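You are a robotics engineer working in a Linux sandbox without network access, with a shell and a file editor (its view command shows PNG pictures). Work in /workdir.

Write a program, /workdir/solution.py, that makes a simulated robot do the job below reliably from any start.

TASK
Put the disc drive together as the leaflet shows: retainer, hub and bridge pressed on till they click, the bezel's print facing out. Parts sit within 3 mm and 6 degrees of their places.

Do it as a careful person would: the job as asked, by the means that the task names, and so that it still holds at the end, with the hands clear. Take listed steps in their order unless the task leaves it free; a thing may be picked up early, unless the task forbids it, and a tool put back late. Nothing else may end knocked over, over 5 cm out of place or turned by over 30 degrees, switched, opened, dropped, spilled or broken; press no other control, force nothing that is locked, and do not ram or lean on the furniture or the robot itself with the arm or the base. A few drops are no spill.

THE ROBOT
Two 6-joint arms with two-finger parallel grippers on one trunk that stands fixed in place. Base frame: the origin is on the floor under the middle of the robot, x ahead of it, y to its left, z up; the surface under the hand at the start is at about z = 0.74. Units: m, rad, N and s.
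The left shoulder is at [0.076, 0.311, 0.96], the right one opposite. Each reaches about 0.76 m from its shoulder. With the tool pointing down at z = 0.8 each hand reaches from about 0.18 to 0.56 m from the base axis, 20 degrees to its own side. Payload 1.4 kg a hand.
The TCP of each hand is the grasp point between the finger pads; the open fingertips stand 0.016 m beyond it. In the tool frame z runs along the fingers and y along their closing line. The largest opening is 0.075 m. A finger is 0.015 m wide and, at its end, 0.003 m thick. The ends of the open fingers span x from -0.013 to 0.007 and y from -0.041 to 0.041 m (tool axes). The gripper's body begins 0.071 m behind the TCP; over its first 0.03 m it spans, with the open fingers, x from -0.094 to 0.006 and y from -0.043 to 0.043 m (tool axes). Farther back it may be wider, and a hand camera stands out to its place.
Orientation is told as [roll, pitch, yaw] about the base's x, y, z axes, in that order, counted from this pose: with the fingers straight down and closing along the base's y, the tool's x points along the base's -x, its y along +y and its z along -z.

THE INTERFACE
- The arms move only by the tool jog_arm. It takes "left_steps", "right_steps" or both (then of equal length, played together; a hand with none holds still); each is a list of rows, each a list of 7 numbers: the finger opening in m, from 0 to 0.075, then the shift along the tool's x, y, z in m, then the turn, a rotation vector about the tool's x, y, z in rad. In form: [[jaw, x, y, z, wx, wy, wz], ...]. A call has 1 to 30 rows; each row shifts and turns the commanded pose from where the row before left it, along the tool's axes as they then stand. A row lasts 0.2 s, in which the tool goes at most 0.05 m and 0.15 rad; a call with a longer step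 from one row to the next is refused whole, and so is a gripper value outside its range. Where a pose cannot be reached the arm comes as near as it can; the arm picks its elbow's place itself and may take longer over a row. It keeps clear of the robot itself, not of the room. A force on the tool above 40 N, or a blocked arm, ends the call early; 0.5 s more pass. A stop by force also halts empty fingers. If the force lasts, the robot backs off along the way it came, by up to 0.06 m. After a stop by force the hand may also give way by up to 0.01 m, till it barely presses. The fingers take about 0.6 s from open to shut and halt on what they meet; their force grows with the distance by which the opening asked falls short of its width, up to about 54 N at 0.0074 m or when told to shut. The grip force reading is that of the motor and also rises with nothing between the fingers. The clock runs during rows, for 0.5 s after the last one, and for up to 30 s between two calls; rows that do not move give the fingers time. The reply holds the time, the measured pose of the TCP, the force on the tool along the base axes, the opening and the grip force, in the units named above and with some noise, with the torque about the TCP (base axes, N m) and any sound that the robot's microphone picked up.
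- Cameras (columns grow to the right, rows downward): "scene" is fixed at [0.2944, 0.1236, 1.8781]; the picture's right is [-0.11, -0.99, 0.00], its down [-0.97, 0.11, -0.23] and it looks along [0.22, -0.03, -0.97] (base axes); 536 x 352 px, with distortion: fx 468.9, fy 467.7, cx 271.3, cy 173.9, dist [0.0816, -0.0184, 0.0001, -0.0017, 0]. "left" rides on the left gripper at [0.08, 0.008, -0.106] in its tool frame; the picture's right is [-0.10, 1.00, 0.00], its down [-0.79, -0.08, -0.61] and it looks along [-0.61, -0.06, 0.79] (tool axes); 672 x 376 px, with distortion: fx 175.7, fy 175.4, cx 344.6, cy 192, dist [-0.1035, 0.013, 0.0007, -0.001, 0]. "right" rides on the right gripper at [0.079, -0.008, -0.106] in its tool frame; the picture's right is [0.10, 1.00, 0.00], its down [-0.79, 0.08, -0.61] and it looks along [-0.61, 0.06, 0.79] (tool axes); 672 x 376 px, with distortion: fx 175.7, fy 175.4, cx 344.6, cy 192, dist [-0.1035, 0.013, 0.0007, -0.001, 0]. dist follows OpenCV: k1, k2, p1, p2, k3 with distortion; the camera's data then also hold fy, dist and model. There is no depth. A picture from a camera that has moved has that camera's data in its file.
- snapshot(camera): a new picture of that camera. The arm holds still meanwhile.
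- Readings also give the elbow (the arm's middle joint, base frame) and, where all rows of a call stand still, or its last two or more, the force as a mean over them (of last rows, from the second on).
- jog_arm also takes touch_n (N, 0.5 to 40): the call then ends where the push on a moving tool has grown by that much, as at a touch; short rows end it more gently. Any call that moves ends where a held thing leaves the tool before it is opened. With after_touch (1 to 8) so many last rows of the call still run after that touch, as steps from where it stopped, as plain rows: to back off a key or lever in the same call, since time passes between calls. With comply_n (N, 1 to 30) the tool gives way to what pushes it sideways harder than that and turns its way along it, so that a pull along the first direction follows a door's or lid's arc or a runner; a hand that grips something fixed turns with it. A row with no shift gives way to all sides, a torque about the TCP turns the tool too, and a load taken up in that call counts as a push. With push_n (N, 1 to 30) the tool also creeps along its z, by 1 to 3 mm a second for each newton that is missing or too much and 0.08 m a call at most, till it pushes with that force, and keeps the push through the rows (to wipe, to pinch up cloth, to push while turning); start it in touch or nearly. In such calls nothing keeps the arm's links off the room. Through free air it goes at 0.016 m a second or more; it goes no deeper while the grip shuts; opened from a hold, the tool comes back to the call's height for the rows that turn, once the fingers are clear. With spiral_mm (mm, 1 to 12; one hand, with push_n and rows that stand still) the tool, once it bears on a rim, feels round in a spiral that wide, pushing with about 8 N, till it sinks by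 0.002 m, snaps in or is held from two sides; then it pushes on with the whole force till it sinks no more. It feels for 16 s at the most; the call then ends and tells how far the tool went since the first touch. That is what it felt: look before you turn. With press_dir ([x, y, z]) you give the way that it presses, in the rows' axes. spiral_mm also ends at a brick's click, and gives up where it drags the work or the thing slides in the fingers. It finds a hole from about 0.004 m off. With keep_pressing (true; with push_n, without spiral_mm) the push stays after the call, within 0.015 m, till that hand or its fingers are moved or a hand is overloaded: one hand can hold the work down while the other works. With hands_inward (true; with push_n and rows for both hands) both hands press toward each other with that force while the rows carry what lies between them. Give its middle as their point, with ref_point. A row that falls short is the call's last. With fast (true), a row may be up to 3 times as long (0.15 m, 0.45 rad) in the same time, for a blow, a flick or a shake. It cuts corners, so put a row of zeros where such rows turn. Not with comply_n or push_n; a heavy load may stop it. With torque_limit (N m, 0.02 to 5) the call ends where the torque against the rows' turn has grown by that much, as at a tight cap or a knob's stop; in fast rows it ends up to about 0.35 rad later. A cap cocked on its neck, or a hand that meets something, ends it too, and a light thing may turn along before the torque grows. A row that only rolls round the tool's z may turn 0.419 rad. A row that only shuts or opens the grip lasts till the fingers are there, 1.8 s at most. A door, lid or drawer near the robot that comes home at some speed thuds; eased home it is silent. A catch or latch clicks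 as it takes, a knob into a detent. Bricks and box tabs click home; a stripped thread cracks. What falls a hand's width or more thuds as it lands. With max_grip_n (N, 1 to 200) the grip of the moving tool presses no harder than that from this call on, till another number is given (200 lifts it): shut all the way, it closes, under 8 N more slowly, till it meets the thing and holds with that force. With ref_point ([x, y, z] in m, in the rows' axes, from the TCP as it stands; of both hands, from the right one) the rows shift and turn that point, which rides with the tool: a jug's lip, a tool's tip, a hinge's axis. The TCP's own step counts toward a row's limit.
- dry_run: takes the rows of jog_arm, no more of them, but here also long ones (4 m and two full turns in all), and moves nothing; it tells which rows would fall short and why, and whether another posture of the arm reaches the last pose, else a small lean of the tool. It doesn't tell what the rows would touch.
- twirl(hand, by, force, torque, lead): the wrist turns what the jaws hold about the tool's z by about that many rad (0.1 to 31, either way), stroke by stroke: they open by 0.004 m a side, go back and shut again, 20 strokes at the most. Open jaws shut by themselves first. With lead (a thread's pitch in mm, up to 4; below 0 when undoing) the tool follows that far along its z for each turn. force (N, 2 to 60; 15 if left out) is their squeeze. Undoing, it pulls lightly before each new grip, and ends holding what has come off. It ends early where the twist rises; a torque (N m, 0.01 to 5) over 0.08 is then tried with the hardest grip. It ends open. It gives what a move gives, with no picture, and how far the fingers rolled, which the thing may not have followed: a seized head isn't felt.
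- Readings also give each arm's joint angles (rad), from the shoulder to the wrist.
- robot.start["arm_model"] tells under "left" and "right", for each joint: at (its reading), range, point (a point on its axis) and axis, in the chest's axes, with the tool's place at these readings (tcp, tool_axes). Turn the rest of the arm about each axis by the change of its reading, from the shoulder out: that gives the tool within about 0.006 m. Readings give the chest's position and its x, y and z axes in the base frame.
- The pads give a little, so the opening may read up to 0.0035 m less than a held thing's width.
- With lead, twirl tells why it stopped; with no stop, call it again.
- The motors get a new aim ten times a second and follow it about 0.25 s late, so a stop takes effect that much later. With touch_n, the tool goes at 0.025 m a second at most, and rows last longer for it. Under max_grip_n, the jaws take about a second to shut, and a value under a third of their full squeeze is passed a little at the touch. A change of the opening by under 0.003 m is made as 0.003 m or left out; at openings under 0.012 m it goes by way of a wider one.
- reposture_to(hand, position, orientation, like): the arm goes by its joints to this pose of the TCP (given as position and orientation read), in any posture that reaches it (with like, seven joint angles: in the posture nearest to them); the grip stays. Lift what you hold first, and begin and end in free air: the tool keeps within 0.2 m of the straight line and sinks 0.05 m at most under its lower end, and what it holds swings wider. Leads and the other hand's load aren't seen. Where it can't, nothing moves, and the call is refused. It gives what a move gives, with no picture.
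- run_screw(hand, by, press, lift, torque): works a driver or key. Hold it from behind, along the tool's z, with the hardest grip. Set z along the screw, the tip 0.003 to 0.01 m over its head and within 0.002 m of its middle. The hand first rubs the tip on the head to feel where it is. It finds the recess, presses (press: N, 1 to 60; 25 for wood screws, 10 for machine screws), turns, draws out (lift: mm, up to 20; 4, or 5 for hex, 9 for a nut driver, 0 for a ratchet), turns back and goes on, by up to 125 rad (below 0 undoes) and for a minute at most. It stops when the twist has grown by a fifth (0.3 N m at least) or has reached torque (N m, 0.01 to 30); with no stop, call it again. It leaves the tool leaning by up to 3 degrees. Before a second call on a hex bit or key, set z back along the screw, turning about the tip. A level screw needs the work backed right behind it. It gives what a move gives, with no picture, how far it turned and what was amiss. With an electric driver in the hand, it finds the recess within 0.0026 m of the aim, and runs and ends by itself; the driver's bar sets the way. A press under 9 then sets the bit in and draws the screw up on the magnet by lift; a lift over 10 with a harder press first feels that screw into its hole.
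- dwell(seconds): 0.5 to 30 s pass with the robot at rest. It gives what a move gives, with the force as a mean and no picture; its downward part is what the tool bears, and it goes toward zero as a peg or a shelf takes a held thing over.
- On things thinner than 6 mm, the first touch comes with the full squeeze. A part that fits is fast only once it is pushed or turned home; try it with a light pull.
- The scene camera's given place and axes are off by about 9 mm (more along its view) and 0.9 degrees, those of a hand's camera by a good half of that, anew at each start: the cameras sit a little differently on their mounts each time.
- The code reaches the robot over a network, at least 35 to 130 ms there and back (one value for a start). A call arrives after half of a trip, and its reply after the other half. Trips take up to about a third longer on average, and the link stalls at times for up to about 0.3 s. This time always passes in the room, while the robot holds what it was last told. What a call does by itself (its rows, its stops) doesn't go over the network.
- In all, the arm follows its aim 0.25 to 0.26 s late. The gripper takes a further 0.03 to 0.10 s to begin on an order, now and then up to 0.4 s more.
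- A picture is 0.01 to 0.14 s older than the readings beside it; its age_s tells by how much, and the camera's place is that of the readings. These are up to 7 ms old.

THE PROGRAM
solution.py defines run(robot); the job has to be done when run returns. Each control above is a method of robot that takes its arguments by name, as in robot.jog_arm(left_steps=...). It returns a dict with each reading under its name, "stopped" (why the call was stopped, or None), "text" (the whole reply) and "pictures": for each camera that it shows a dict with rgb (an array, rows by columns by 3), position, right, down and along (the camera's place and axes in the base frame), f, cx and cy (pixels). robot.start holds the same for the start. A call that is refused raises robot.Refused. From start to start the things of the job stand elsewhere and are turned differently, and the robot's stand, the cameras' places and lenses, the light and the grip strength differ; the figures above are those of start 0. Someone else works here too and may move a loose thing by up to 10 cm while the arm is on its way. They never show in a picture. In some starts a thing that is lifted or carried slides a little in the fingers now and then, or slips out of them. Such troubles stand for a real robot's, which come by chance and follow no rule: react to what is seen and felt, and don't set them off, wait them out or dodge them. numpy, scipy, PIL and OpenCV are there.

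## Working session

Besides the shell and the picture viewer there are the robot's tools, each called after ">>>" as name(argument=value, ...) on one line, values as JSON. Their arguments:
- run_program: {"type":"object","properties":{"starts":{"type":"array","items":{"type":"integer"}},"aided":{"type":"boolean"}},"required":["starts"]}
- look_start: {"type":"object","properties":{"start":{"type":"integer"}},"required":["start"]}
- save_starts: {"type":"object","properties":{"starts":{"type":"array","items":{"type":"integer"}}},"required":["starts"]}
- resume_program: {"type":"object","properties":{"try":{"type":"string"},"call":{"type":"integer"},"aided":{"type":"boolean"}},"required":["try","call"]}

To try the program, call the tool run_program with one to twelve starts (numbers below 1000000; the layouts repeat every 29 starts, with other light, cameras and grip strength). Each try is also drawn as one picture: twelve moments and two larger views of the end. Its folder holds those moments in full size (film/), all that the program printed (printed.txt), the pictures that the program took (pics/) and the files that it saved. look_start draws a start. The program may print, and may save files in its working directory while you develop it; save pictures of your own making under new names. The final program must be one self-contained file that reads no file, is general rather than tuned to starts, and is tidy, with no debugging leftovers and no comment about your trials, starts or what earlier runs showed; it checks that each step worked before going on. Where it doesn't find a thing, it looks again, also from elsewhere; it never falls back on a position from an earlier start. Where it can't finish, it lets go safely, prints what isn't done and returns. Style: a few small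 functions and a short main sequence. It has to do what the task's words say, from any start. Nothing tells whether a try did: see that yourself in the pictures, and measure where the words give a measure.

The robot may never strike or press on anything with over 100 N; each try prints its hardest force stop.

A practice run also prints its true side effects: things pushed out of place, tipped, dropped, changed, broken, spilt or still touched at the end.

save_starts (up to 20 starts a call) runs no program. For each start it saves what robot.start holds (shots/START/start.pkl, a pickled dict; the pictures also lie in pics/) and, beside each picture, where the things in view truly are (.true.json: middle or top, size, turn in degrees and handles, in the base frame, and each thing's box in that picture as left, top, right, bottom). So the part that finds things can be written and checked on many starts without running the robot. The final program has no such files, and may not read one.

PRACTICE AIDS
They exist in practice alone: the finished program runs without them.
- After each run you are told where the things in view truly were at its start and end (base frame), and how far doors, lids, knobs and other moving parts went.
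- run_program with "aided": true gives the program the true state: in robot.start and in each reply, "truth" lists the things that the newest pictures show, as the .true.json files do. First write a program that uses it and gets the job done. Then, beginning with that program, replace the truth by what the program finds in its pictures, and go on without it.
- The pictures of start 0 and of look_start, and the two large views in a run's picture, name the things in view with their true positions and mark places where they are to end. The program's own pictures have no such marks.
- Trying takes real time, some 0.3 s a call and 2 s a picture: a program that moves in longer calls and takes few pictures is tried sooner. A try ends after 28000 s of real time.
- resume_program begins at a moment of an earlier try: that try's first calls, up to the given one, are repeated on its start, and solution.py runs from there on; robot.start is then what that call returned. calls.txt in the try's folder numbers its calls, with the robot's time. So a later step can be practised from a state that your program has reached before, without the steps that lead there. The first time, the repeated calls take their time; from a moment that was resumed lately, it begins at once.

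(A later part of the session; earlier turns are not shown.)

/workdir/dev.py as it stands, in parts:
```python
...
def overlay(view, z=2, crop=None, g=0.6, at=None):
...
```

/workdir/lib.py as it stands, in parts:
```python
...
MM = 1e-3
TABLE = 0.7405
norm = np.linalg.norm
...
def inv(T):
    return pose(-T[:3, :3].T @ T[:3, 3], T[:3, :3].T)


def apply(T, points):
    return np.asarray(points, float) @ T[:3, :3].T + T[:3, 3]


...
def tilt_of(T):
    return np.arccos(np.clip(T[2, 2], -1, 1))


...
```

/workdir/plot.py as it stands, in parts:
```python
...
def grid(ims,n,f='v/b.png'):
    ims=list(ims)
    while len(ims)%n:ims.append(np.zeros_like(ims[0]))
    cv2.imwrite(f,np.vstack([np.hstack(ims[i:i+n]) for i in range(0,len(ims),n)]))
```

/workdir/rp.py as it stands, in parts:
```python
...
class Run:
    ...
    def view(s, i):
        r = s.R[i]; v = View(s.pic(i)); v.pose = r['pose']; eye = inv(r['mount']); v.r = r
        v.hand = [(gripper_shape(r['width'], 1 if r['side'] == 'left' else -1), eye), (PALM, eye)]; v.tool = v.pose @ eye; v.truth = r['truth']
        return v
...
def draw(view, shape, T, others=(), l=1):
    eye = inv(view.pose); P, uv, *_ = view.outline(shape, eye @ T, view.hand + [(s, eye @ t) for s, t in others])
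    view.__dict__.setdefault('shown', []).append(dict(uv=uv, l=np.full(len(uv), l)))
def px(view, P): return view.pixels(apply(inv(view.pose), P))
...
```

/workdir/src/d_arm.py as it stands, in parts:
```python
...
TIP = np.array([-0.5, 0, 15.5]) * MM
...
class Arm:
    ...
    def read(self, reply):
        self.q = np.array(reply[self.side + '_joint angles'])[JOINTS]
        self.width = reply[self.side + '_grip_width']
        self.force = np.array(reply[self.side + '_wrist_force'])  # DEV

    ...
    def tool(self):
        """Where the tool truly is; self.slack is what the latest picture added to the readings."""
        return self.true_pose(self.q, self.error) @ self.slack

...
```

View /workdir/v/b.png

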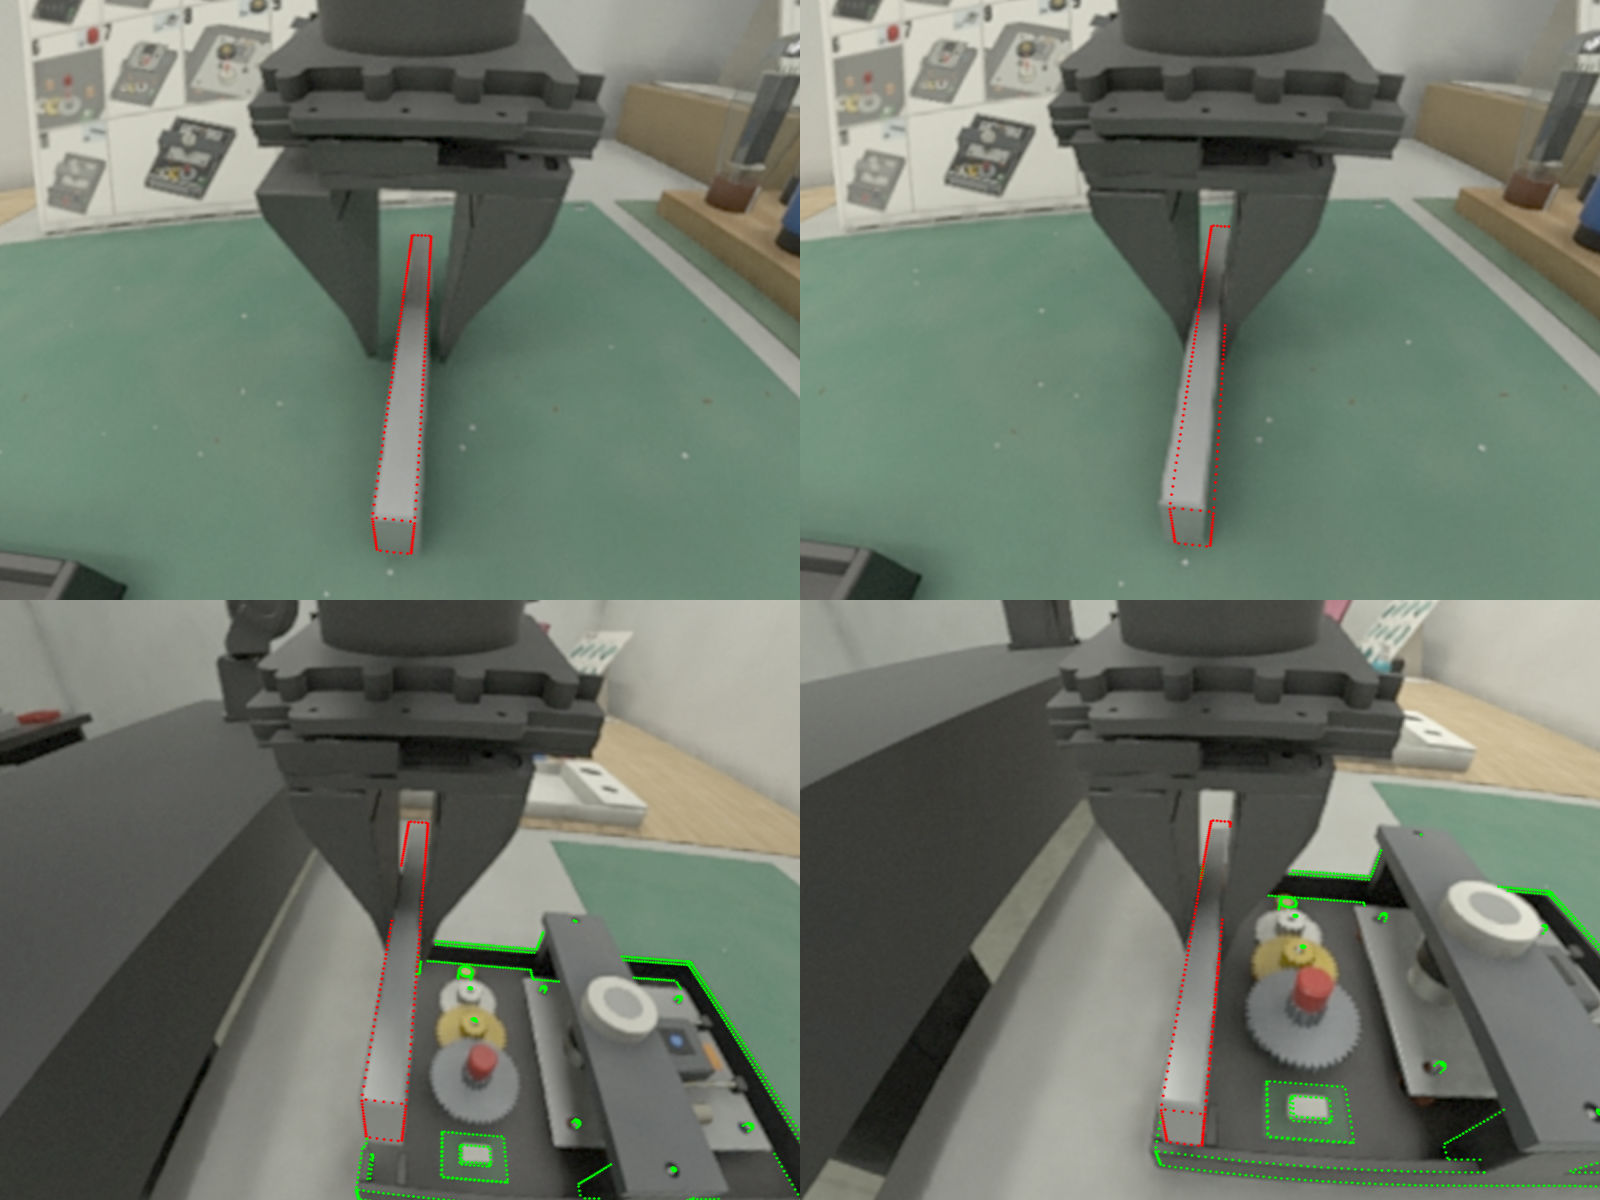

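```bash
cd /workdir && grep -E "STEP|SHIFT|PART|TROUBLE|gripped|SUNK|HOME|DONE|!!" runs/014_start4/l.txt | cut -c1-150 | grep -v "STEP clear_away.* 0$" | grep -v "STEP install.* 0$"
```

```text
SHIFT orange damper left (0, 0, 0) tilt 0.0 lean 0.0 cost 0.025 0.347 elbow 1.422 [0.38 0.08] -> [0.29 0.18]
  gripped 13.1 14 at [-3.8   0.   15.63]
STEP clear_away orange damper 1
SHIFT white gear right (0, 0, 4) tilt 0.05 lean 0.0 cost 0.155 0.208 elbow 1.208 [ 0.48 -0.11] -> [ 0.35 -0.17]
  gripped 4.6 14 at [-2.99 -0.   19.87]
TROUBLE the fingers missed the white gear ['persist', 'clear_away', 'shift', 'take']
STEP clear_away white gear 1
SHIFT white gear right (0, 0, 4) tilt 0.05 lean 0.0 cost 0.263 0.203 elbow 1.175 [ 0.48 -0.1 ] -> [ 0.37 -0.36]
TROUBLE moved ['persist', 'clear_away', 'shift', 'take', 'reach_for', 'measure', 'spot_part']
STEP clear_away white gear 2
SHIFT white gear right (0, 0, 4) tilt 0.0 lean 0.0 cost 0.132 0.204 elbow 1.498 [ 0.42 -0.11] -> [ 0.35 -0.17]
  gripped 12.2 14 at [-1.51 -0.   19.97]
STEP clear_away white gear 3
SHIFT yellow gear right (0, 0, 4) tilt 0.0 lean 0.0 cost 0.199 0.2 elbow 1.22 [ 0.45 -0.04] -> [ 0.31 -0.28]
  gripped 12.4 14 at [-0.55  0.   19.9 ]
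STEP clear_away yellow gear 1
STEP fetch_frame frame 0
SHIFT frame left (-68.3, 6, 27) tilt 0.4 lean 0.0 cost 0.647 0.117 elbow 1.257 [0.55 0.13] -> [0.34 0.  ]
  gripped 12.6 12.5 at [ 20.69 -68.3   39.45]
STEP fetch_frame frame 1
PART blue damper 0.786 left 0.15
  gripped 13.3 14 at [ 1.8  -0.   16.19]
 SUNK 0 4.203 [-0.7  -0.87 13.78 12.41  8.91  0.78]
 HOME 0 -6.695
TROUBLE the blue damper does not go home ['persist', 'install', 'seat_part']
STEP install blue damper 1
PART blue damper 0.856 left 0.1
  gripped 13.1 14 at [-0.08  0.   15.99]
 SUNK 0 5.367 [-1.08 -0.45 12.62  7.13  9.59 -4.58]
 HOME 0 -1.215
DONE blue damper err [-0.9 -0.3 -1.5] true-seat [0.8 0.4 1.5] tilt 1
SHIFT blue damper left (0, 0, 0) tilt 0.75 lean 0.0 cost 2.029 0.881 elbow 0.927 [0.69 0.24] -> [ 0.47 -0.13]
  gripped 13.1 14 at [ 5.62 -0.   15.86]
STEP install blue damper 1
PART blue damper 0.801 right 0.15
  gripped 13.3 14 at [ 2.83 -0.   16.44]
 SUNK 0 10.19 [-0.43  0.47  7.81  8.18 21.45  6.  ]
 HOME 0 -0.043
DONE blue damper err [ 0.9 -0.3 -1.5] true-seat [-0.6  0.3  1.5] tilt 1
PART orange damper 0.3 left 0.0
  gripped 13.1 14 at [-2.94 -0.   15.72]
 SUNK 0 7.189 [-0.62 -0.01 10.78 -7.95 13.87 -2.34]
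 HOME 0 -0.195
DONE orange damper err [-0.5 -1.1 -0.5] true-seat [0.8 0.7 0.5] tilt 1
SHIFT orange damper left (0, 0, 0) tilt 0.65 lean 0.0 cost 1.004 0.419 elbow 1.238 [0.62 0.42] -> [ 0.46 -0.11]
  gripped 13.8 14 at [ 5.37 -0.   16.02]
STEP install orange damper 1
PART orange damper 0.288 right 0.0
  gripped 14.5 14 at [-2.04 -0.   15.67]
 SUNK 0 6.791 [ 0.52  1.31 11.19 -0.68 14.54 -1.67]
 HOME 0 0.001
DONE orange damper err [ 0.4 -0.6 -0.5] true-seat [-0.2  0.3  0.5] tilt 1
PART white gear 0.203 right 0.0
  gripped 15.4 14 at [ 0.72 -0.   20.02]
 SUNK 0 7.844 [  1.11  -0.11   7.18 -14.68 -13.78  -4.49]
 HOME 0 0.353
DONE white gear err [ 0.2  0.2 -0. ] true-seat [ 0.  -0.4 -0. ] tilt 1
PART yellow gear 0.327 right 0.0
  gripped 12.4 14 at [-0.32 -0.   19.94]
 SUNK 0 7.331 [  0.65   0.94   7.69  24.72 -10.18  -8.4 ]
 HOME 0 0.246
DONE yellow gear err [ 1.2 -0.3 -0. ] true-seat [-0.9  0.3  0. ] tilt 1
PART grey gear 0.142 left 0.0
  gripped 12.6 14 at [-1.05 -0.   20.03]
 SUNK 0 5.358 [-1.11  0.49 15.64 -1.02 13.09 -0.69]
 HOME 0 0.156
DONE grey gear err [-0.2  0.8  0. ] true-seat [ 0.  -0.7  0. ] tilt 1
PART retainer 0.069 left 0.0
TROUBLE the fingers did not get around the retainer ['persist', 'install', 'take', 'reach_for']
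STEP install retainer 1
PART retainer 0.215 left 0.0
TROUBLE the fingers did not get around the retainer ['persist', 'install', 'take', 'reach_for']
STEP install retainer 2
PART retainer 0.298 left 0.0
  gripped 12.4 14 at [ 0.93  0.   16.05]
 SUNK 0 5.057 [  0.31   0.4    1.96  -1.8  -11.19  -0.04]
  !! 925.2 None ['heard: snap']
 HOME 1 0.252
DONE retainer err [ 0.8  0.8 -0.5] true-seat [-1.  -0.7  0.5] tilt 1
SHIFT deck left (0, -29, 2.6) tilt 0.35 lean 0.0 cost 1.12 0.422 elbow 1.191 [0.59 0.29] -> [ 0.31 -0.17]
  gripped 22.8 24 at [-21.18  -0.    29.62]
STEP install deck 1
PART deck 0.406 right 0.05
  gripped 27.4 31.5 at [ 0.54 17.7  18.92]
TROUBLE the fingers missed the deck ['persist', 'install', 'take']
STEP install deck 2
PART deck 0.453 right 0.1
  gripped 27.4 31.5 at [ 0.54 17.7  19.06]
TROUBLE the fingers missed the deck ['persist', 'install', 'take']
STEP install deck 3
PART deck 0.567 right 0.05
  gripped 27.4 31.5 at [ 1.39 17.7  18.82]
TROUBLE the fingers missed the deck ['persist', 'install', 'take']
PART hub 1.028 left 0.0
  gripped 26.9 28 at [-1.35 -0.   16.09]
 SUNK 0 7.972 [ -0.28  -3.03   0.01 -22.85  -7.45   0.14]
 HOME 0 24.401
TROUBLE the hub does not go home ['persist', 'install', 'seat_part']
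STEP install hub 1
PART hub 0.087 left 0.0
  gripped 26.9 28 at [-0.23 -0.   15.85]
 SUNK 0 6.494 [ -0.15  -2.61   1.5  -16.41   8.95  -1.32]
 HOME 0 24.778
TROUBLE the hub does not go home ['persist', 'install', 'seat_part']
STEP install hub 2
PART hub 0.217 left 0.0
  gripped 26.9 28 at [-0.71  0.   16.06]
 SUNK 0 5.052 [ -0.23  -2.11   2.95  -9.87 -10.56  -0.15]
 HOME 0 24.755
TROUBLE the hub does not go home ['persist', 'install', 'seat_part']
STEP install hub 3
PART hub 0.252 left 0.05
  gripped 26.9 28 at [ 0.67  0.   16.57]
 SUNK 0 7.97 [ -0.19  -3.56   0.03 -18.09  -3.     0.67]
 HOME 0 25.647
TROUBLE the hub does not go home ['persist', 'install', 'seat_part']
SHIFT bridge right (43, 0, 0) tilt 0.75 lean 0.0 cost 1.912 0.472 elbow 1.153 [ 0.63 -0.05] -> [ 0.4  -0.38]
  gripped 62.6 65 at [ 4.96 43.   17.99]
STEP install bridge 1
PART bridge 0.374 right 0.0
TROUBLE the hand does not settle ['persist', 'install', 'take', 'reach_for', 'line_up']
STEP install bridge 2
PART bridge 0.56 right 0.1
TROUBLE the hand does not settle ['persist', 'install', 'take', 'reach_for', 'line_up']
STEP install bridge 3
PART bridge 0.864 right 0.2
TROUBLE the hand does not settle ['persist', 'install', 'take', 'reach_for', 'line_up']
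PART clamp 0.082 left 0.0
  gripped 30.6 32 at [-0.37 -0.   25.2 ]
 SUNK 0 4.404 [ 1.77  0.03  3.61 11.83 -3.98  0.18]
 HOME 0 15.046
TROUBLE the clamp does not go home ['persist', 'install', 'seat_part']
STEP install clamp 1
PART clamp 0.203 left 0.0
TROUBLE the fingers did not get around the clamp ['persist', 'install', 'take', 'reach_for']
STEP install clamp 2
PART clamp 0.272 left 0.05
TROUBLE the fingers did not get around the clamp ['persist', 'install', 'take', 'reach_for']
STEP install clamp 3
PART clamp 0.201 left 0.0
TROUBLE the fingers did not get around the clamp ['persist', 'install', 'take', 'reach_for']
SHIFT bezel right (45, 0, 0) tilt 0.607 lean -0.1 cost 1.621 0.858 elbow 1.242 [ 0.66 -0.17] -> [ 0.46 -0.14]
  gripped 9.2 10 at [-29.14   0.    41.17]
STEP install bezel 1
PART bezel 0.708 right 0.0
  !! 1688.6 stopped in row 4 (right hand): the force on the tool passed its limit at 40 N (the readings are from after the stop); the commanded pose i
TROUBLE stopped in row 4 (right hand): the force on the tool passed its limit at 40 N (the readings are from after the stop); the commanded pose is no
STEP install bezel 2
PART bezel 0.735 right 0.0
  gripped 0.0 10 at [-0.7   0.   17.14]
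TROUBLE the fingers missed the bezel ['persist', 'install', 'take']
STEP install bezel 3
PART bezel 0.709 right 0.0
TROUBLE the fingers did not get around the bezel ['persist', 'install', 'take', 'reach_for']
```

View /workdir/runs/014_start4/film.png

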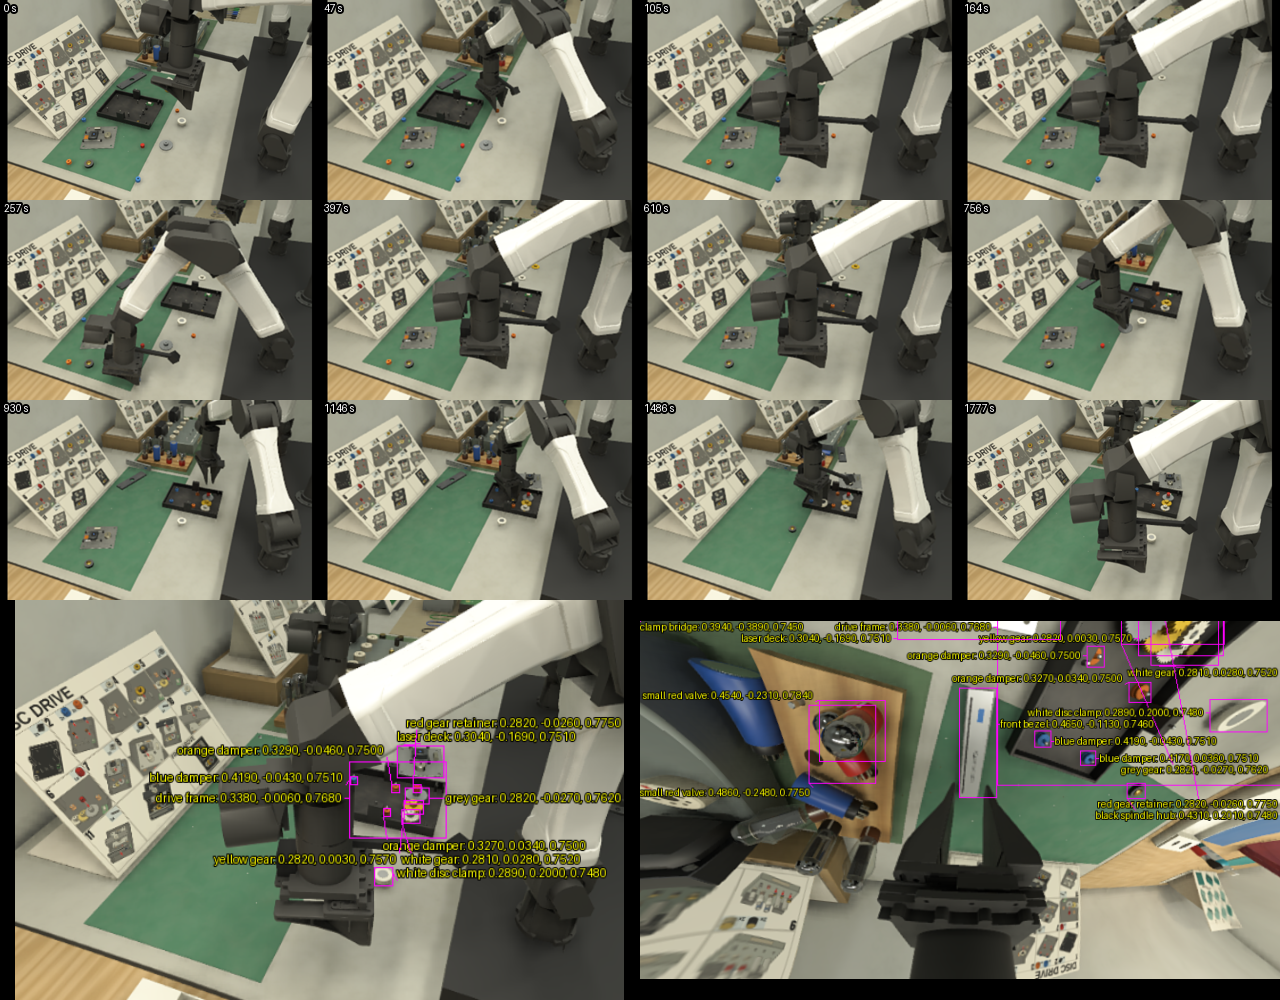

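```bash
cd /workdir && grep -E "STEP|SHIFT|PART|TROUBLE|gripped|SUNK|HOME|DONE|!!" runs/014_start8/l.txt | cut -c1-140 | grep -v "STEP clear_away.* 0$" | grep -v "STEP install.* 0$"
```

```text
SHIFT yellow gear right (0, 0, 4) tilt 0.0 lean 0.0 cost 0.2 0.217 elbow 1.264 [0.33 0.07] -> [ 0.3  -0.33]
  gripped 18.3 14 at [-1.08  0.   19.7 ]
TROUBLE the fingers missed the yellow gear ['persist', 'clear_away', 'shift', 'take']
STEP clear_away yellow gear 1
SHIFT yellow gear right (0, 0, 4) tilt 0.05 lean 0.0 cost 0.267 0.191 elbow 1.197 [0.32 0.08] -> [ 0.3  -0.24]
  gripped 12.7 14 at [ 0.33 -0.   20.25]
STEP clear_away yellow gear 2
SHIFT hub right (0, 0, 0) tilt 0.0 lean 0.0 cost 0.031 0.088 elbow 1.349 [ 0.38 -0.03] -> [ 0.38 -0.23]
  gripped 26.0 28 at [-0.6  -0.   16.32]
STEP clear_away hub 1
SHIFT bridge right (0, 0, 0) tilt 0.0 lean 0.0 cost 0.05 0.353 elbow 1.729 [ 0.37 -0.13] -> [ 0.28 -0.38]
  gripped 37.0 38 at [-2.  -0.  15.3]
STEP clear_away bridge 1
STEP fetch_frame frame 0
SHIFT frame left (-68.3, 6, 27) tilt 0.6 lean 0.0 cost 0.944 0.121 elbow 1.254 [0.57 0.03] -> [0.34 0.  ]
  gripped 12.7 12.5 at [ 25.98 -68.3   34.68]
STEP fetch_frame frame 1
PART blue damper 0.842 left 0.15
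  gripped 13.2 14 at [-1.34 -0.   16.66]
 SUNK 0 4.811 [ 0.22  0.33 13.18 10.48 -7.74  0.46]
 HOME 0 -0.868
DONE blue damper err [ 0.8  0.1 -1.5] true-seat [-1.  -0.   1.5] tilt 1
PART blue damper 1.444 left 0.2
  gripped 18.4 14 at [ 1.95 -0.   16.51]
TROUBLE the fingers missed the blue damper ['persist', 'install', 'take']
STEP install blue damper 1
PART blue damper 1.494 left 0.2
  gripped 18.1 14 at [ 2.91 -0.   16.43]
TROUBLE the fingers missed the blue damper ['persist', 'install', 'take']
STEP install blue damper 2
PART blue damper 1.573 left 0.2
  gripped 18.1 14 at [ 2.9   0.   16.28]
TROUBLE the fingers missed the blue damper ['persist', 'install', 'take']
STEP install blue damper 3
PART blue damper 1.751 left 0.0
  gripped 13.3 14 at [-2.63 -0.   15.69]
 SUNK 0 8.715 [ -0.26  -0.54   9.3   -9.05 -12.77   1.08]
 HOME 0 -0.134
DONE blue damper err [-0.5 -0.1 -1.5] true-seat [ 0.  -0.   1.5] tilt 1
PART orange damper 0.57 left 0.0
  gripped 13.3 14 at [-3.92 -0.   15.68]
 SUNK 0 5.751 [ -0.42  -1.15  12.21 -15.16  -5.57  -2.05]
 HOME 0 -0.9
DONE orange damper err [-0.4  0.1 -0.5] true-seat [ 0.  -0.   0.5] tilt 1
SHIFT orange damper left (0, 0, 0) tilt 0.4 lean 0.0 cost 0.637 0.327 elbow 1.196 [0.58 0.2 ] -> [ 0.31 -0.14]
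  gripped 15.6 14 at [ 1.75  0.   17.2 ]
STEP install orange damper 1
PART orange damper 0.329 right 0.0
  gripped 16.9 14 at [-1.14 -0.   15.87]
 SUNK 0 7.906 [  0.31  -0.3   10.1    4.52 -17.28   1.24]
 HOME 0 0.132
DONE orange damper err [-0.6 -0.8 -0.4] true-seat [ 0.  -0.   0.5] tilt 1
PART white gear 0.668 right 0.2
  gripped 12.4 14 at [ 1.61  0.   20.65]
 SUNK 0 5.362 [-1.05 -0.84  9.63  4.04  6.63  0.69]
 HOME 0 0.308
DONE white gear err [ 0.9 -0.6 -0. ] true-seat [-1.   0.6 -0. ] tilt 1
PART yellow gear 0.363 right 0.0
  gripped 18.1 14 at [-0.42  0.   20.23]
TROUBLE the fingers missed the yellow gear ['persist', 'install', 'take']
STEP install yellow gear 1
PART yellow gear 0.479 right 0.05
  gripped 12.4 14 at [-1.72  0.   20.1 ]
 SUNK 0 7.425 [-0.88 -0.71  7.56 -3.91 20.14 -6.01]
 HOME 0 -0.004
DONE yellow gear err [ 0.1  0.2 -0. ] true-seat [ 0.   0.2 -0. ] tilt 1
PART grey gear 0.138 left 0.0
  gripped 12.4 14 at [-1.47 -0.   19.98]
 SUNK 0 10.516 [-0.82  0.42 10.47 16.42 20.62 17.42]
 HOME 0 0.22
DONE grey gear err [ 0.1 -0.1  0. ] true-seat [-0. -0.  0.] tilt 1
SHIFT retainer right (0, 0, 0) tilt 0.85 lean 0.0 cost 2.689 0.712 elbow 0.731 [ 0.74 -0.23] -> [ 0.48 -0.24]
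TROUBLE the hand met nothing ['persist', 'install', 'shift', 'take', 'reach_for', 'touch_down']
STEP install retainer 1
SHIFT retainer right (0, 0, 0) tilt 0.85 lean 0.0 cost 2.798 1.186 elbow 0.69 [ 0.74 -0.24] -> [0.43 0.17]
  gripped 0.0 14 at [ 6.41 -0.   14.23]
TROUBLE the fingers missed the retainer ['persist', 'install', 'shift', 'take']
STEP install retainer 2
SHIFT retainer right (0, 0, 0) tilt 0.9 lean 0.0 cost 2.972 1.316 elbow 0.736 [ 0.75 -0.24] -> [0.42 0.21]
  gripped 12.6 14 at [ 5.83 -0.   14.98]
STEP install retainer 3
PART retainer 0.22 left 0.0
TROUBLE the fingers did not get around the retainer ['persist', 'install', 'take', 'reach_for']
PART deck 0.452 left 0.0
  gripped 27.6 31.5 at [ -0.5  -17.7   18.83]
 SUNK 0 -1.506 [ 1.53  2.28  8.26 11.8  -1.67  0.81]
 SUNK 1 4.924 [-0.32 -1.03  2.24 -7.99  0.72 -3.09]
 HOME 0 0.292
DONE deck err [ 0.7 -0.1 -1. ] true-seat [-1. -0.  1.] tilt 1
PART hub 0.226 right 0.0
  gripped 26.8 28 at [ 0.84  0.   16.27]
 SUNK 0 6.413 [ 0.33 -0.63  1.59  2.17  6.88  3.28]
  !! 1007.8 None ['heard: snap']
 HOME 1 -0.519
DONE hub err [-0.   1.1 -2.5] true-seat [ 0.  -1.   2.5] tilt 1
PART bridge 0.297 right 0.0
  gripped 37.0 38 at [-1.63  0.   16.25]
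 SUNK 0 1.238 [-0.36  1.26  6.78 13.49 -2.96  1.52]
 SUNK 1 4.246 [-0.42  0.25  3.78  8.27 -9.74 -4.73]
  !! 1066.2 None ['heard: snap']
 HOME 1 -0.289
DONE bridge err [-0.1 -0.1 -2. ] true-seat [ 0. -0.  2.] tilt 1
PART clamp 0.163 right 0.0
  gripped 31.0 32 at [-1.23  0.   24.95]
 SUNK 0 3.991 [ 1.22  1.43  4.02  6.2   4.07 -0.56]
 HOME 0 -2.077
DONE clamp err [-0.8  0.9 -2.5] true-seat [ 1.  -1.   2.5] tilt 1
SHIFT bezel right (0, 0, 0) tilt 0.502 lean -0.5 cost 2.238 0.772 elbow 0.952 [ 0.66 -0.19] -> [ 0.47 -0.18]
TROUBLE the fingers did not get around the bezel ['persist', 'install', 'shift', 'take', 'reach_for']
STEP install bezel 1
SHIFT bezel right (0, 0, 0) tilt 0.535 lean -0.5 cost 2.09 0.765 elbow 1.118 [ 0.64 -0.19] -> [ 0.43 -0.17]
TROUBLE the fingers did not get around the bezel ['persist', 'install', 'shift', 'take', 'reach_for']
STEP install bezel 2
SHIFT bezel right (0, 0, 0) tilt 0.52 lean -0.5 cost 2.129 0.768 elbow 1.169 [ 0.64 -0.19] -> [ 0.44 -0.18]
TROUBLE the fingers did not get around the bezel ['persist', 'install', 'shift', 'take', 'reach_for']
STEP install bezel 3
SHIFT bezel right (0, 0, 0) tilt 0.535 lean -0.5 cost 2.199 0.771 elbow 1.078 [ 0.64 -0.19] -> [ 0.43 -0.2 ]
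TROUBLE the hand met nothing ['persist', 'install', 'shift', 'take', 'reach_for', 'touch_down']
```

View /workdir/runs/014_start8/film.png

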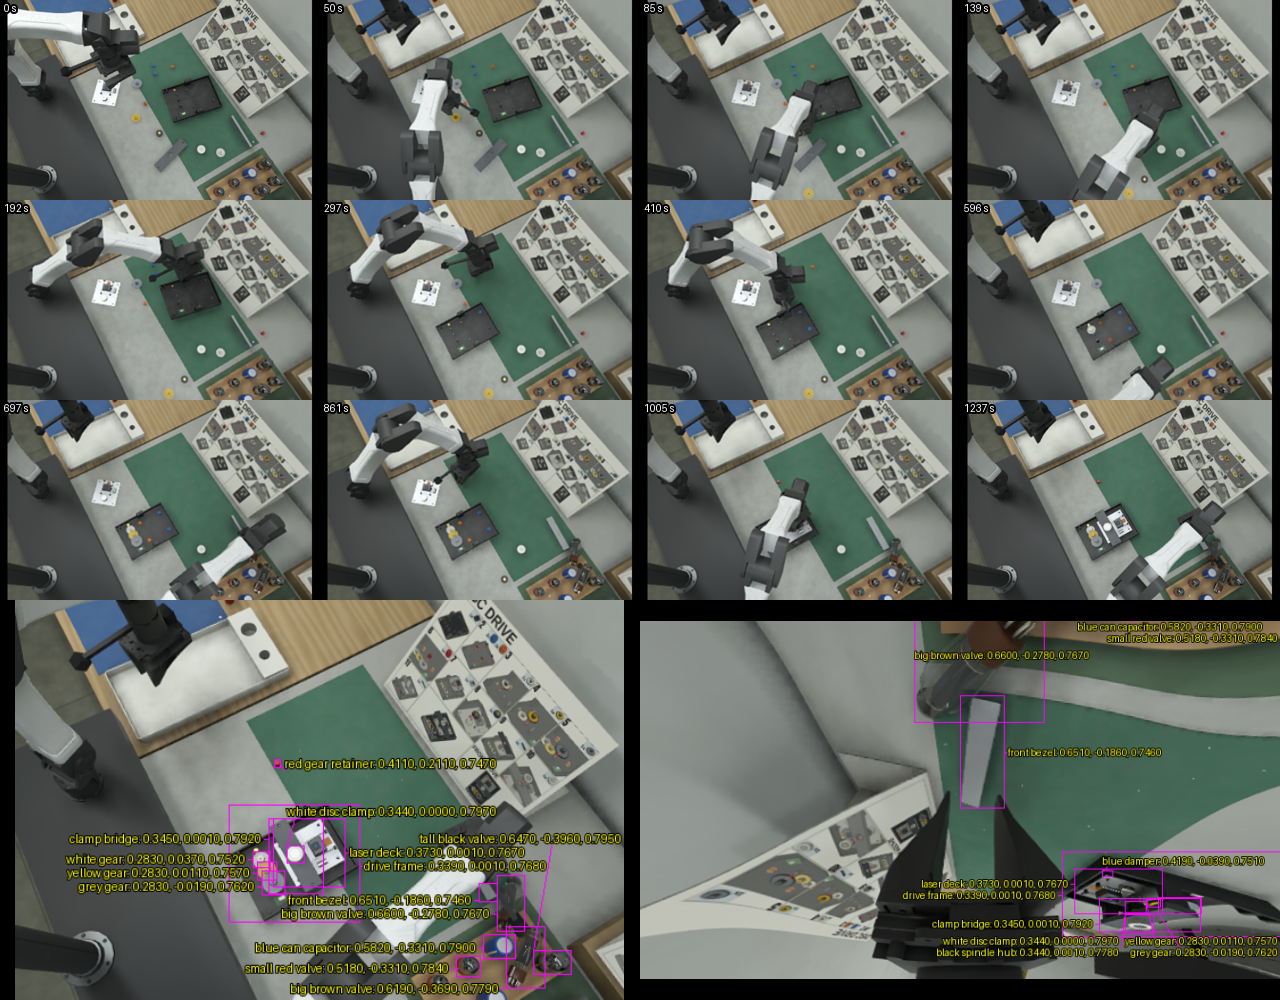

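```bash
cd /workdir && cat > an.py <<'E'
from rp import *
for s in (28,8,4):
    r=Run(f'014_start{s}');L=open(r.d+'/l.txt').read().split('\n');out={'left':[],'right':[]}
    for k,l in enumerate(L):
        if l.startswith(('PART','SHIFT')): name=l.split()[1]
        if l.startswith('  touched') and 'look' in L[k+1] and name not in('bezel',):
            i=int(L[k+1].split()[1]);R=r.R[i];T=R['pose']@inv(R['mount']);half=R['width']/2+.0015
            z=apply(T,list(itertools.product((-6.9*MM,5.3*MM),(-half,half),TIP[2:])))[:,2].min()
            z-={'white':.004,'yellow':.004,'grey':.004,'deck':.0026}.get(name,0)
            out[R['side']].append(f"{name[:3]}({T[0,3]:.2f},{T[1,3]:.2f},p{np.pi-tilt_of(T):.1f}){(z-TABLE)*1e3:+.1f}")
    for k in out: print(s,k,' '.join(out[k]))
    for side in out: print([R['error']*1e3 for R in r.R if R['side']==side][-1].round(0), [R['error']*1e3 for R in r.R if R['side']==side][2].round(0))
E
python3 an.py; awk '/SHIFT retainer/{f=1} f' runs/014_start8/l.txt | grep -E "sink|touched|around|gripped|TROUBLE|SHIFT|PART" | cut -c1-120 | head -42
```

```text
28 left gre(0.29,0.01,p0.0)+0.2 blu(0.52,0.23,p0.1)+1.9 blu(0.52,0.23,p0.2)+1.7 blu(0.38,0.12,p0.2)-0.7 blu(0.39,0.12,p0.2)-0.7 ora(0.32,0.18,p0.0)-1.2 ora(0.32,0.18,p0.0)-0.7 ora(0.59,0.30,p0.5)+2.1 ora(0.59,0.30,p0.5)+2.2 whi(0.48,0.12,p0.0)+0.3 gre(0.42,0.20,p0.0)+0.1 ret(0.53,0.14,p0.0)-0.5 dec(0.66,0.15,p0.8)+3.3 dec(0.39,0.19,p0.1)+0.8 dec(0.40,0.19,p0.0)+0.2 hub(0.53,0.27,p0.2)+0.3 hub(0.54,0.27,p0.2)+0.6 hub(0.53,0.27,p0.2)+0.6 hub(0.53,0.27,p0.2)+0.6
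28 right ora(0.41,-0.12,p0.0)+0.0 ora(0.41,-0.12,p0.0)+0.9 yel(0.29,-0.16,p0.0)-0.9 bri(0.48,-0.26,p0.0)+0.7
[  0.  11.  10. -25. -28. -72.  -0.   1.  -3.   5.  -9.   1.] [  1.   2.   2. -10. -27. -65.   0.   1.  -2.   4.  -8.   1.]
[  3.   1.  16.  10.  30. -14.  -1.  -0.  -1.  -1.  -3.   1.] [  1.   1.  13.  13.  28. -19.   0.  -0.  -1.  -2.  -3.   0.]
8 left blu(0.50,0.25,p0.1)+1.5 blu(0.50,0.25,p0.2)+1.4 blu(0.48,0.21,p0.2)+0.8 blu(0.49,0.21,p0.2)+1.2 blu(0.48,0.21,p0.2)+0.9 blu(0.49,0.21,p0.2)+0.7 blu(0.48,0.21,p0.2)+1.0 blu(0.49,0.21,p0.2)+0.7 blu(0.49,0.21,p0.0)+1.4 ora(0.39,0.10,p0.0)+0.1 ora(0.57,0.20,p0.4)+2.9 gre(0.40,0.21,p0.0)+0.7 ret(0.42,0.21,p0.1)+1.1 ret(0.42,0.21,p0.1)+0.9 ret(0.41,0.21,p0.1)+0.7 ret(0.41,0.21,p0.1)+1.0 dec(0.28,0.25,p0.0)+0.3
8 right yel(0.32,0.08,p0.0)+0.7 yel(0.32,0.08,p0.1)+1.7 hub(0.38,-0.03,p0.0)+0.8 hub(0.38,-0.03,p0.0)+0.7 hub(0.38,-0.03,p0.0)-0.4 bri(0.37,-0.13,p0.0)-1.1 ora(0.29,-0.14,p0.0)-1.8 ora(0.30,-0.14,p0.0)-1.8 whi(0.55,-0.22,p0.2)+1.5 yel(0.30,-0.25,p0.1)-2.2 yel(0.30,-0.25,p0.1)-2.3 ret(0.74,-0.24,p0.8)+3.6 ret(0.74,-0.24,p0.9)+3.9 ret(0.74,-0.24,p0.9)+3.6 ret(0.73,-0.24,p0.9)+3.8 hub(0.37,-0.23,p0.0)-2.0 bri(0.28,-0.38,p0.0)-1.3
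[  4.   1.  18. -38.  26.   7.  -0.  -1.  -1.   6.  -3.  -2.] [  1.  -5.   2. -21.  31.   7.  -0.  -0.  -3.   3.  -5.   0.]
[ -1.   1.   9.  -2.  -5.   7.  -0.   0.  -4.  -8. -11.  -0.] [ 2.  0.  6. -1.  1. 13.  0.  1. -2. -4. -6.  2.]
4 left ora(0.37,0.09,p0.0)-1.3 ora(0.38,0.08,p0.0)-2.0 blu(0.39,0.40,p0.1)-0.9 blu(0.39,0.41,p0.1)-0.6 blu(0.43,0.16,p0.1)+0.2 blu(0.43,0.16,p0.1)+0.6 blu(0.68,0.25,p0.8)+2.9 blu(0.68,0.24,p0.8)+4.1 ora(0.28,0.19,p0.1)+0.4 ora(0.28,0.19,p0.1)+0.1 ora(0.61,0.42,p0.6)+4.7 ora(0.61,0.43,p0.7)+4.9 gre(0.36,0.26,p0.1)-0.3 ret(0.43,0.29,p0.0)+1.7 ret(0.43,0.29,p0.0)+1.8 ret(0.44,0.29,p0.0)+1.6 ret(0.43,0.29,p0.0)+1.9 ret(0.43,0.29,p0.0)+1.7 ret(0.43,0.29,p0.0)+1.7 ret(0.43,0.29,p0.0)+1.7 ret(0.43,0.29,p0.0)+1.5 ret(0.43,0.29,p0.0)+1.9 ret(0.43,0.29,p0.0)+1.9 ret(0.43,0.29,p0.0)+2.0 dec(0.56,0.29,p0.4)+2.1 hub(0.56,0.41,p0.0)+3.3 hub(0.45,0.18,p0.0)+1.2 hub(0.44,0.20,p0.0)+1.2 hub(0.44,0.20,p0.1)+0.9 hub(0.44,0.20,p0.1)+1.6
4 right whi(0.48,-0.10,p0.1)-2.4 whi(0.41,-0.10,p0.0)+1.0 yel(0.45,-0.04,p0.0)+1.0 blu(0.46,-0.13,p0.2)+1.1 blu(0.47,-0.13,p0.2)+0.8 ora(0.45,-0.12,p0.0)+0.0 ora(0.46,-0.11,p0.0)-0.0 whi(0.35,-0.17,p0.0)-2.5 yel(0.31,-0.29,p0.1)-1.2 dec(0.31,-0.19,p0.0)-1.3 dec(0.31,-0.19,p0.1)-0.9 dec(0.31,-0.18,p0.0)-0.8 bri(0.61,-0.08,p0.8)+1.4 bri(0.62,-0.08,p0.8)+0.8
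[ -4.  -4.  18. -74.  12.  22.  -1.  -1.  -1.   9.  -3.   1.] [  1.  -8.   8. -62.  11.  21.  -0.  -0.  -4.   3. -10.   1.]
[ -1.  12.  12.  28. -47. -25.   0.   2.  -4. -10. -16.   0.] [  1.   2.  11.  34. -40. -18.  -0.   1.  -1.  -4.  -7.   2.]
SHIFT retainer right (0, 0, 0) tilt 0.85 lean 0.0 cost 2.689 0.712 elbow 0.731 [ 0.74 -0.23] -> [ 0.48 -0.24]
  sink 13.309 short 2.611 [  0.  16.  -7. -21.   0.   0.]
  sink 8.0 short 3.301 [  0.   7.  -2. -18.   0.   0.]
  sink 8.0 short 3.283 [  0.   7.  -5. -10.   0.   0.]
TROUBLE the hand met nothing ['persist', 'install', 'shift', 'take', 'reach_for', 'touch_down']
SHIFT retainer right (0, 0, 0) tilt 0.85 lean 0.0 cost 2.798 1.186 elbow 0.69 [ 0.74 -0.24] -> [0.43 0.17]
  sink 9.598 short 8.257 [  0.   2.   9. -10.   0.   0.]
  touched -1.539 [ 1.76  2.67  0.83 12.2  12.23  0.37]
  around [-2.22  0.93  2.54]
  sink 9.37 short 4.66 [ 0.  7. -5. -4.  0.  0.]
  sink 8.0 short 5.306 [ 0.  4. -7. -2.  0.  0.]
  touched 0.271 [ 2.53  2.98  0.95 13.74 13.77  0.49]
  around [ 1.24 -0.16 -1.37]
  gripped 0.0 14 at [ 6.41 -0.   14.23]
TROUBLE the fingers missed the retainer ['persist', 'install', 'shift', 'take']
SHIFT retainer right (0, 0, 0) tilt 0.9 lean 0.0 cost 2.972 1.316 elbow 0.736 [ 0.75 -0.24] -> [0.42 0.21]
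  sink 14.295 short 7.567 [  0.  10.   2. -11.   0.   0.]
  touched 2.183 [ 2.64  3.58  1.98 12.76 12.78  0.41]
  around [ 3.23 -0.21 -3.86]
  sink 11.204 short 6.515 [0. 7. 1. 0. 0. 0.]
  touched 0.158 [ 2.81  3.18  0.68 13.52 13.54  0.47]
  around [ 0.64 -0.03 -0.59]
  gripped 12.6 14 at [ 5.83 -0.   14.98]
  sink 15.513 short 7.013 [  0.  14.   1. -21.   2.   0.]
PART retainer 0.22 left 0.0
  sink 13.675 short 12.629 [  0.   3.   0. -12.   0.   0.]
  touched 4.595 [ 0.27  0.66  0.92 11.15 11.16  0.42]
  around [10.6   3.8   0.48]
  sink 13.774 short 7.541 [ 0. 18. -9. -7. -1.  0.]
  touched 1.29 [ 0.27  0.5   0.61 11.26 11.34  0.48]
  around [7.67 1.7  0.49]
  sink 11.286 short 10.252 [  1.   3.   0. -11.   2.   0.]
  touched 2.37 [ 0.27  0.56  0.72 11.36 11.53  0.56]
  around [6.3  2.03 0.54]
  sink 10.142 short 8.42 [ 0.  5. -4. -2.  0. -2.]
  touched 1.268 [ 0.26  0.42  0.49 11.37 11.58  0.58]
  around [4.89 1.53 0.58]
TROUBLE the fingers did not get around the retainer ['persist', 'install', 'take', 'reach_for']
PART deck 0.452 left 0.0
  sink 8.504 short 5.865 [ 0. 13. -9.  9.  0.  0.]
  touched 0.179 [0.13 0.12 0.21 3.58 3.78 2.32]
  around [ 0.98 -0.49  0.73]
```

```bash
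cd /workdir && grep -B7 -A12 "gripped 4.6" runs/014_start4/l.txt | cut -c1-260
```

```text
  line_up 2 height 4.852 off [-0.27 -0.36  0.01 -1.34  0.99  3.28]
  sink 11.852 short 4.27 [-2. 17.  2. -7.  0.  0.]
  sink 8.0 short 8.0 [0. 0. 0. 0. 0. 0.]
  touched -3.28 [ 1.17  0.65  1.52 10.99 10.89  0.26]
    look 27 call 116 t 110.2 right q 0 odd 0 slack [0. 0. 0. 0. 0. 0.]
  spot white gear 0.035 [-0.94  0.05  0.05 -0.08 -0.36  0.  ] z -2.369 0
  around [-2.34  0.86  0.07]
  gripped 4.6 14 at [-2.99 -0.   19.87]
TROUBLE the fingers missed the white gear ['persist', 'clear_away', 'shift', 'take']
STEP clear_away white gear 1
SHIFT white gear right (0, 0, 4) tilt 0.05 lean 0.0 cost 0.263 0.203 elbow 1.175 [ 0.48 -0.1 ] -> [ 0.37 -0.36]
    look 28 call 125 t 120.2 right q 0 odd 0 slack [0. 0. 0. 0. 0. 0.]
  TRUTH used 64.186 {'name': 'white gear', 'centre': [0.417, -0.11, 0.748], 'size': [0.033, 0.032, 0.014], 'yaw': -173.0, 'tilt': 0, 'foot_top_z': [0.741, 0.755]}
TROUBLE moved ['persist', 'clear_away', 'shift', 'take', 'reach_for', 'measure', 'spot_part']
STEP clear_away white gear 2
SHIFT white gear right (0, 0, 4) tilt 0.0 lean 0.0 cost 0.132 0.204 elbow 1.498 [ 0.42 -0.11] -> [ 0.35 -0.17]
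    look 29 call 128 t 124.2 right q 0 odd 0 slack [0. 0. 0. 0. 0. 0.]
  spot white gear 0.759 [ 0.1  -2.17  0.18 -0.41 -0.3   0.  ] z 0.182 0
    look 30 call 131 t 126.4 right q 0 odd 0 slack [0. 0. 0. 0. 0. 0.]
  spot white gear 0.583 [ 1.34 -1.43  0.08  0.27 -1.27  0.  ] z 0.262 0
```

```bash
cd /workdir && cat > an.py <<'E'
from rp import *
L=pickle.load(open('layouts.pkl','rb'));S={}
for s in L:
    for t in L[s]:
        if t['tilt']<1:S.setdefault(t['name'],[]).append(t['size']+[t['centre'][2]]+t['foot_top_z']+[t['centre'][0]])
for k,v in S.items():
    v=np.array(v);print(k,len(v),v[:,:3].mean(0)*1e3,'near',v[v[:,6]<.38,3:6].mean(0)*1e3-740 if (v[:,6]<.38).any() else '','far',v[v[:,6]>.48,3:6].mean(0)*1e3-740 if (v[:,6]>.48).any() else '')
ims=[]
for s in (28,8,4):
    r=Run(f'014_start{s}');L=open(r.d+'/l.txt').read().split('\n');done=set()
    for k,l in enumerate(L):
        if l.startswith(('PART','SHIFT')): name=l.split()[1]
        if l.startswith('  touched') and 'look' in L[k+1] and name in('blue','orange','retainer','hub','white') and name not in done:
            i=int(L[k+1].split()[1]);v=r.view(i)
            if np.pi-tilt_of(v.tool)>.25:continue
            done.add(name)
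            j=min([j for j,p in enumerate(r.parts) if p.name.startswith(name)],key=lambda j:norm(r.R[i+1]['parts'][j][0][:3,3]-v.tool[:3,3]))
            T=r.R[i+1]['parts'][j][0];draw(v,r.parts[j].shape,T);ims.append(overlay(v,7,(320,320),at=px(v,apply(T,(0,0,.005)))))
grid(ims,5)
E
python3 an.py
```

```text
drive frame 29 [150. 214.  54.] near  far [28.  1. 55.]
orange damper 55 [14. 14. 11.] near [ 5.  0. 11.] far [ 7.  1. 12.]
blue damper 57 [14. 14. 11.] near [ 5.  0. 11.] far [ 7.  1. 12.]
white gear 29 [33. 32. 14.] near [ 7.  0. 14.] far [ 8.   1.  15.1]
yellow gear 27 [37. 35. 14.] near [ 7.  0. 14.] far [ 8.    1.   15.14]
grey gear 27 [43. 41. 14.] near [ 7.  0. 14.] far [ 8.  1. 15.]
laser deck 28 [100. 110.  22.] near [11.  0. 22.] far [12.  1. 23.]
white disc clamp 25 [32. 32. 17.] near [ 8.  0. 17.] far [10.  1. 18.]
front bezel 25 [140.  10.  28.] near [14.  0. 28.] far [15.  1. 29.]
red gear retainer 24 [14. 14. 11.] near [ 5.  0. 11.] far [ 6.82  0.91 11.91]
black spindle hub 25 [28. 27. 13.] near [ 6.  0. 13.] far [ 8.  1. 14.]
clamp bridge 27 [150.  38.   8.] near [4. 0. 8.] far [5. 1. 9.]
white caddy 7 [195. 370.  32.] near [16.  0. 32.] far 
red lens brush 2 [ 24.  24. 101.] near  far [ 50.   0. 101.]
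small red valve 38 [30. 30. 78.] near  far [44.  5. 83.]
blue can capacitor 14 [35. 35. 89.] near  far [50.  6. 95.]
```

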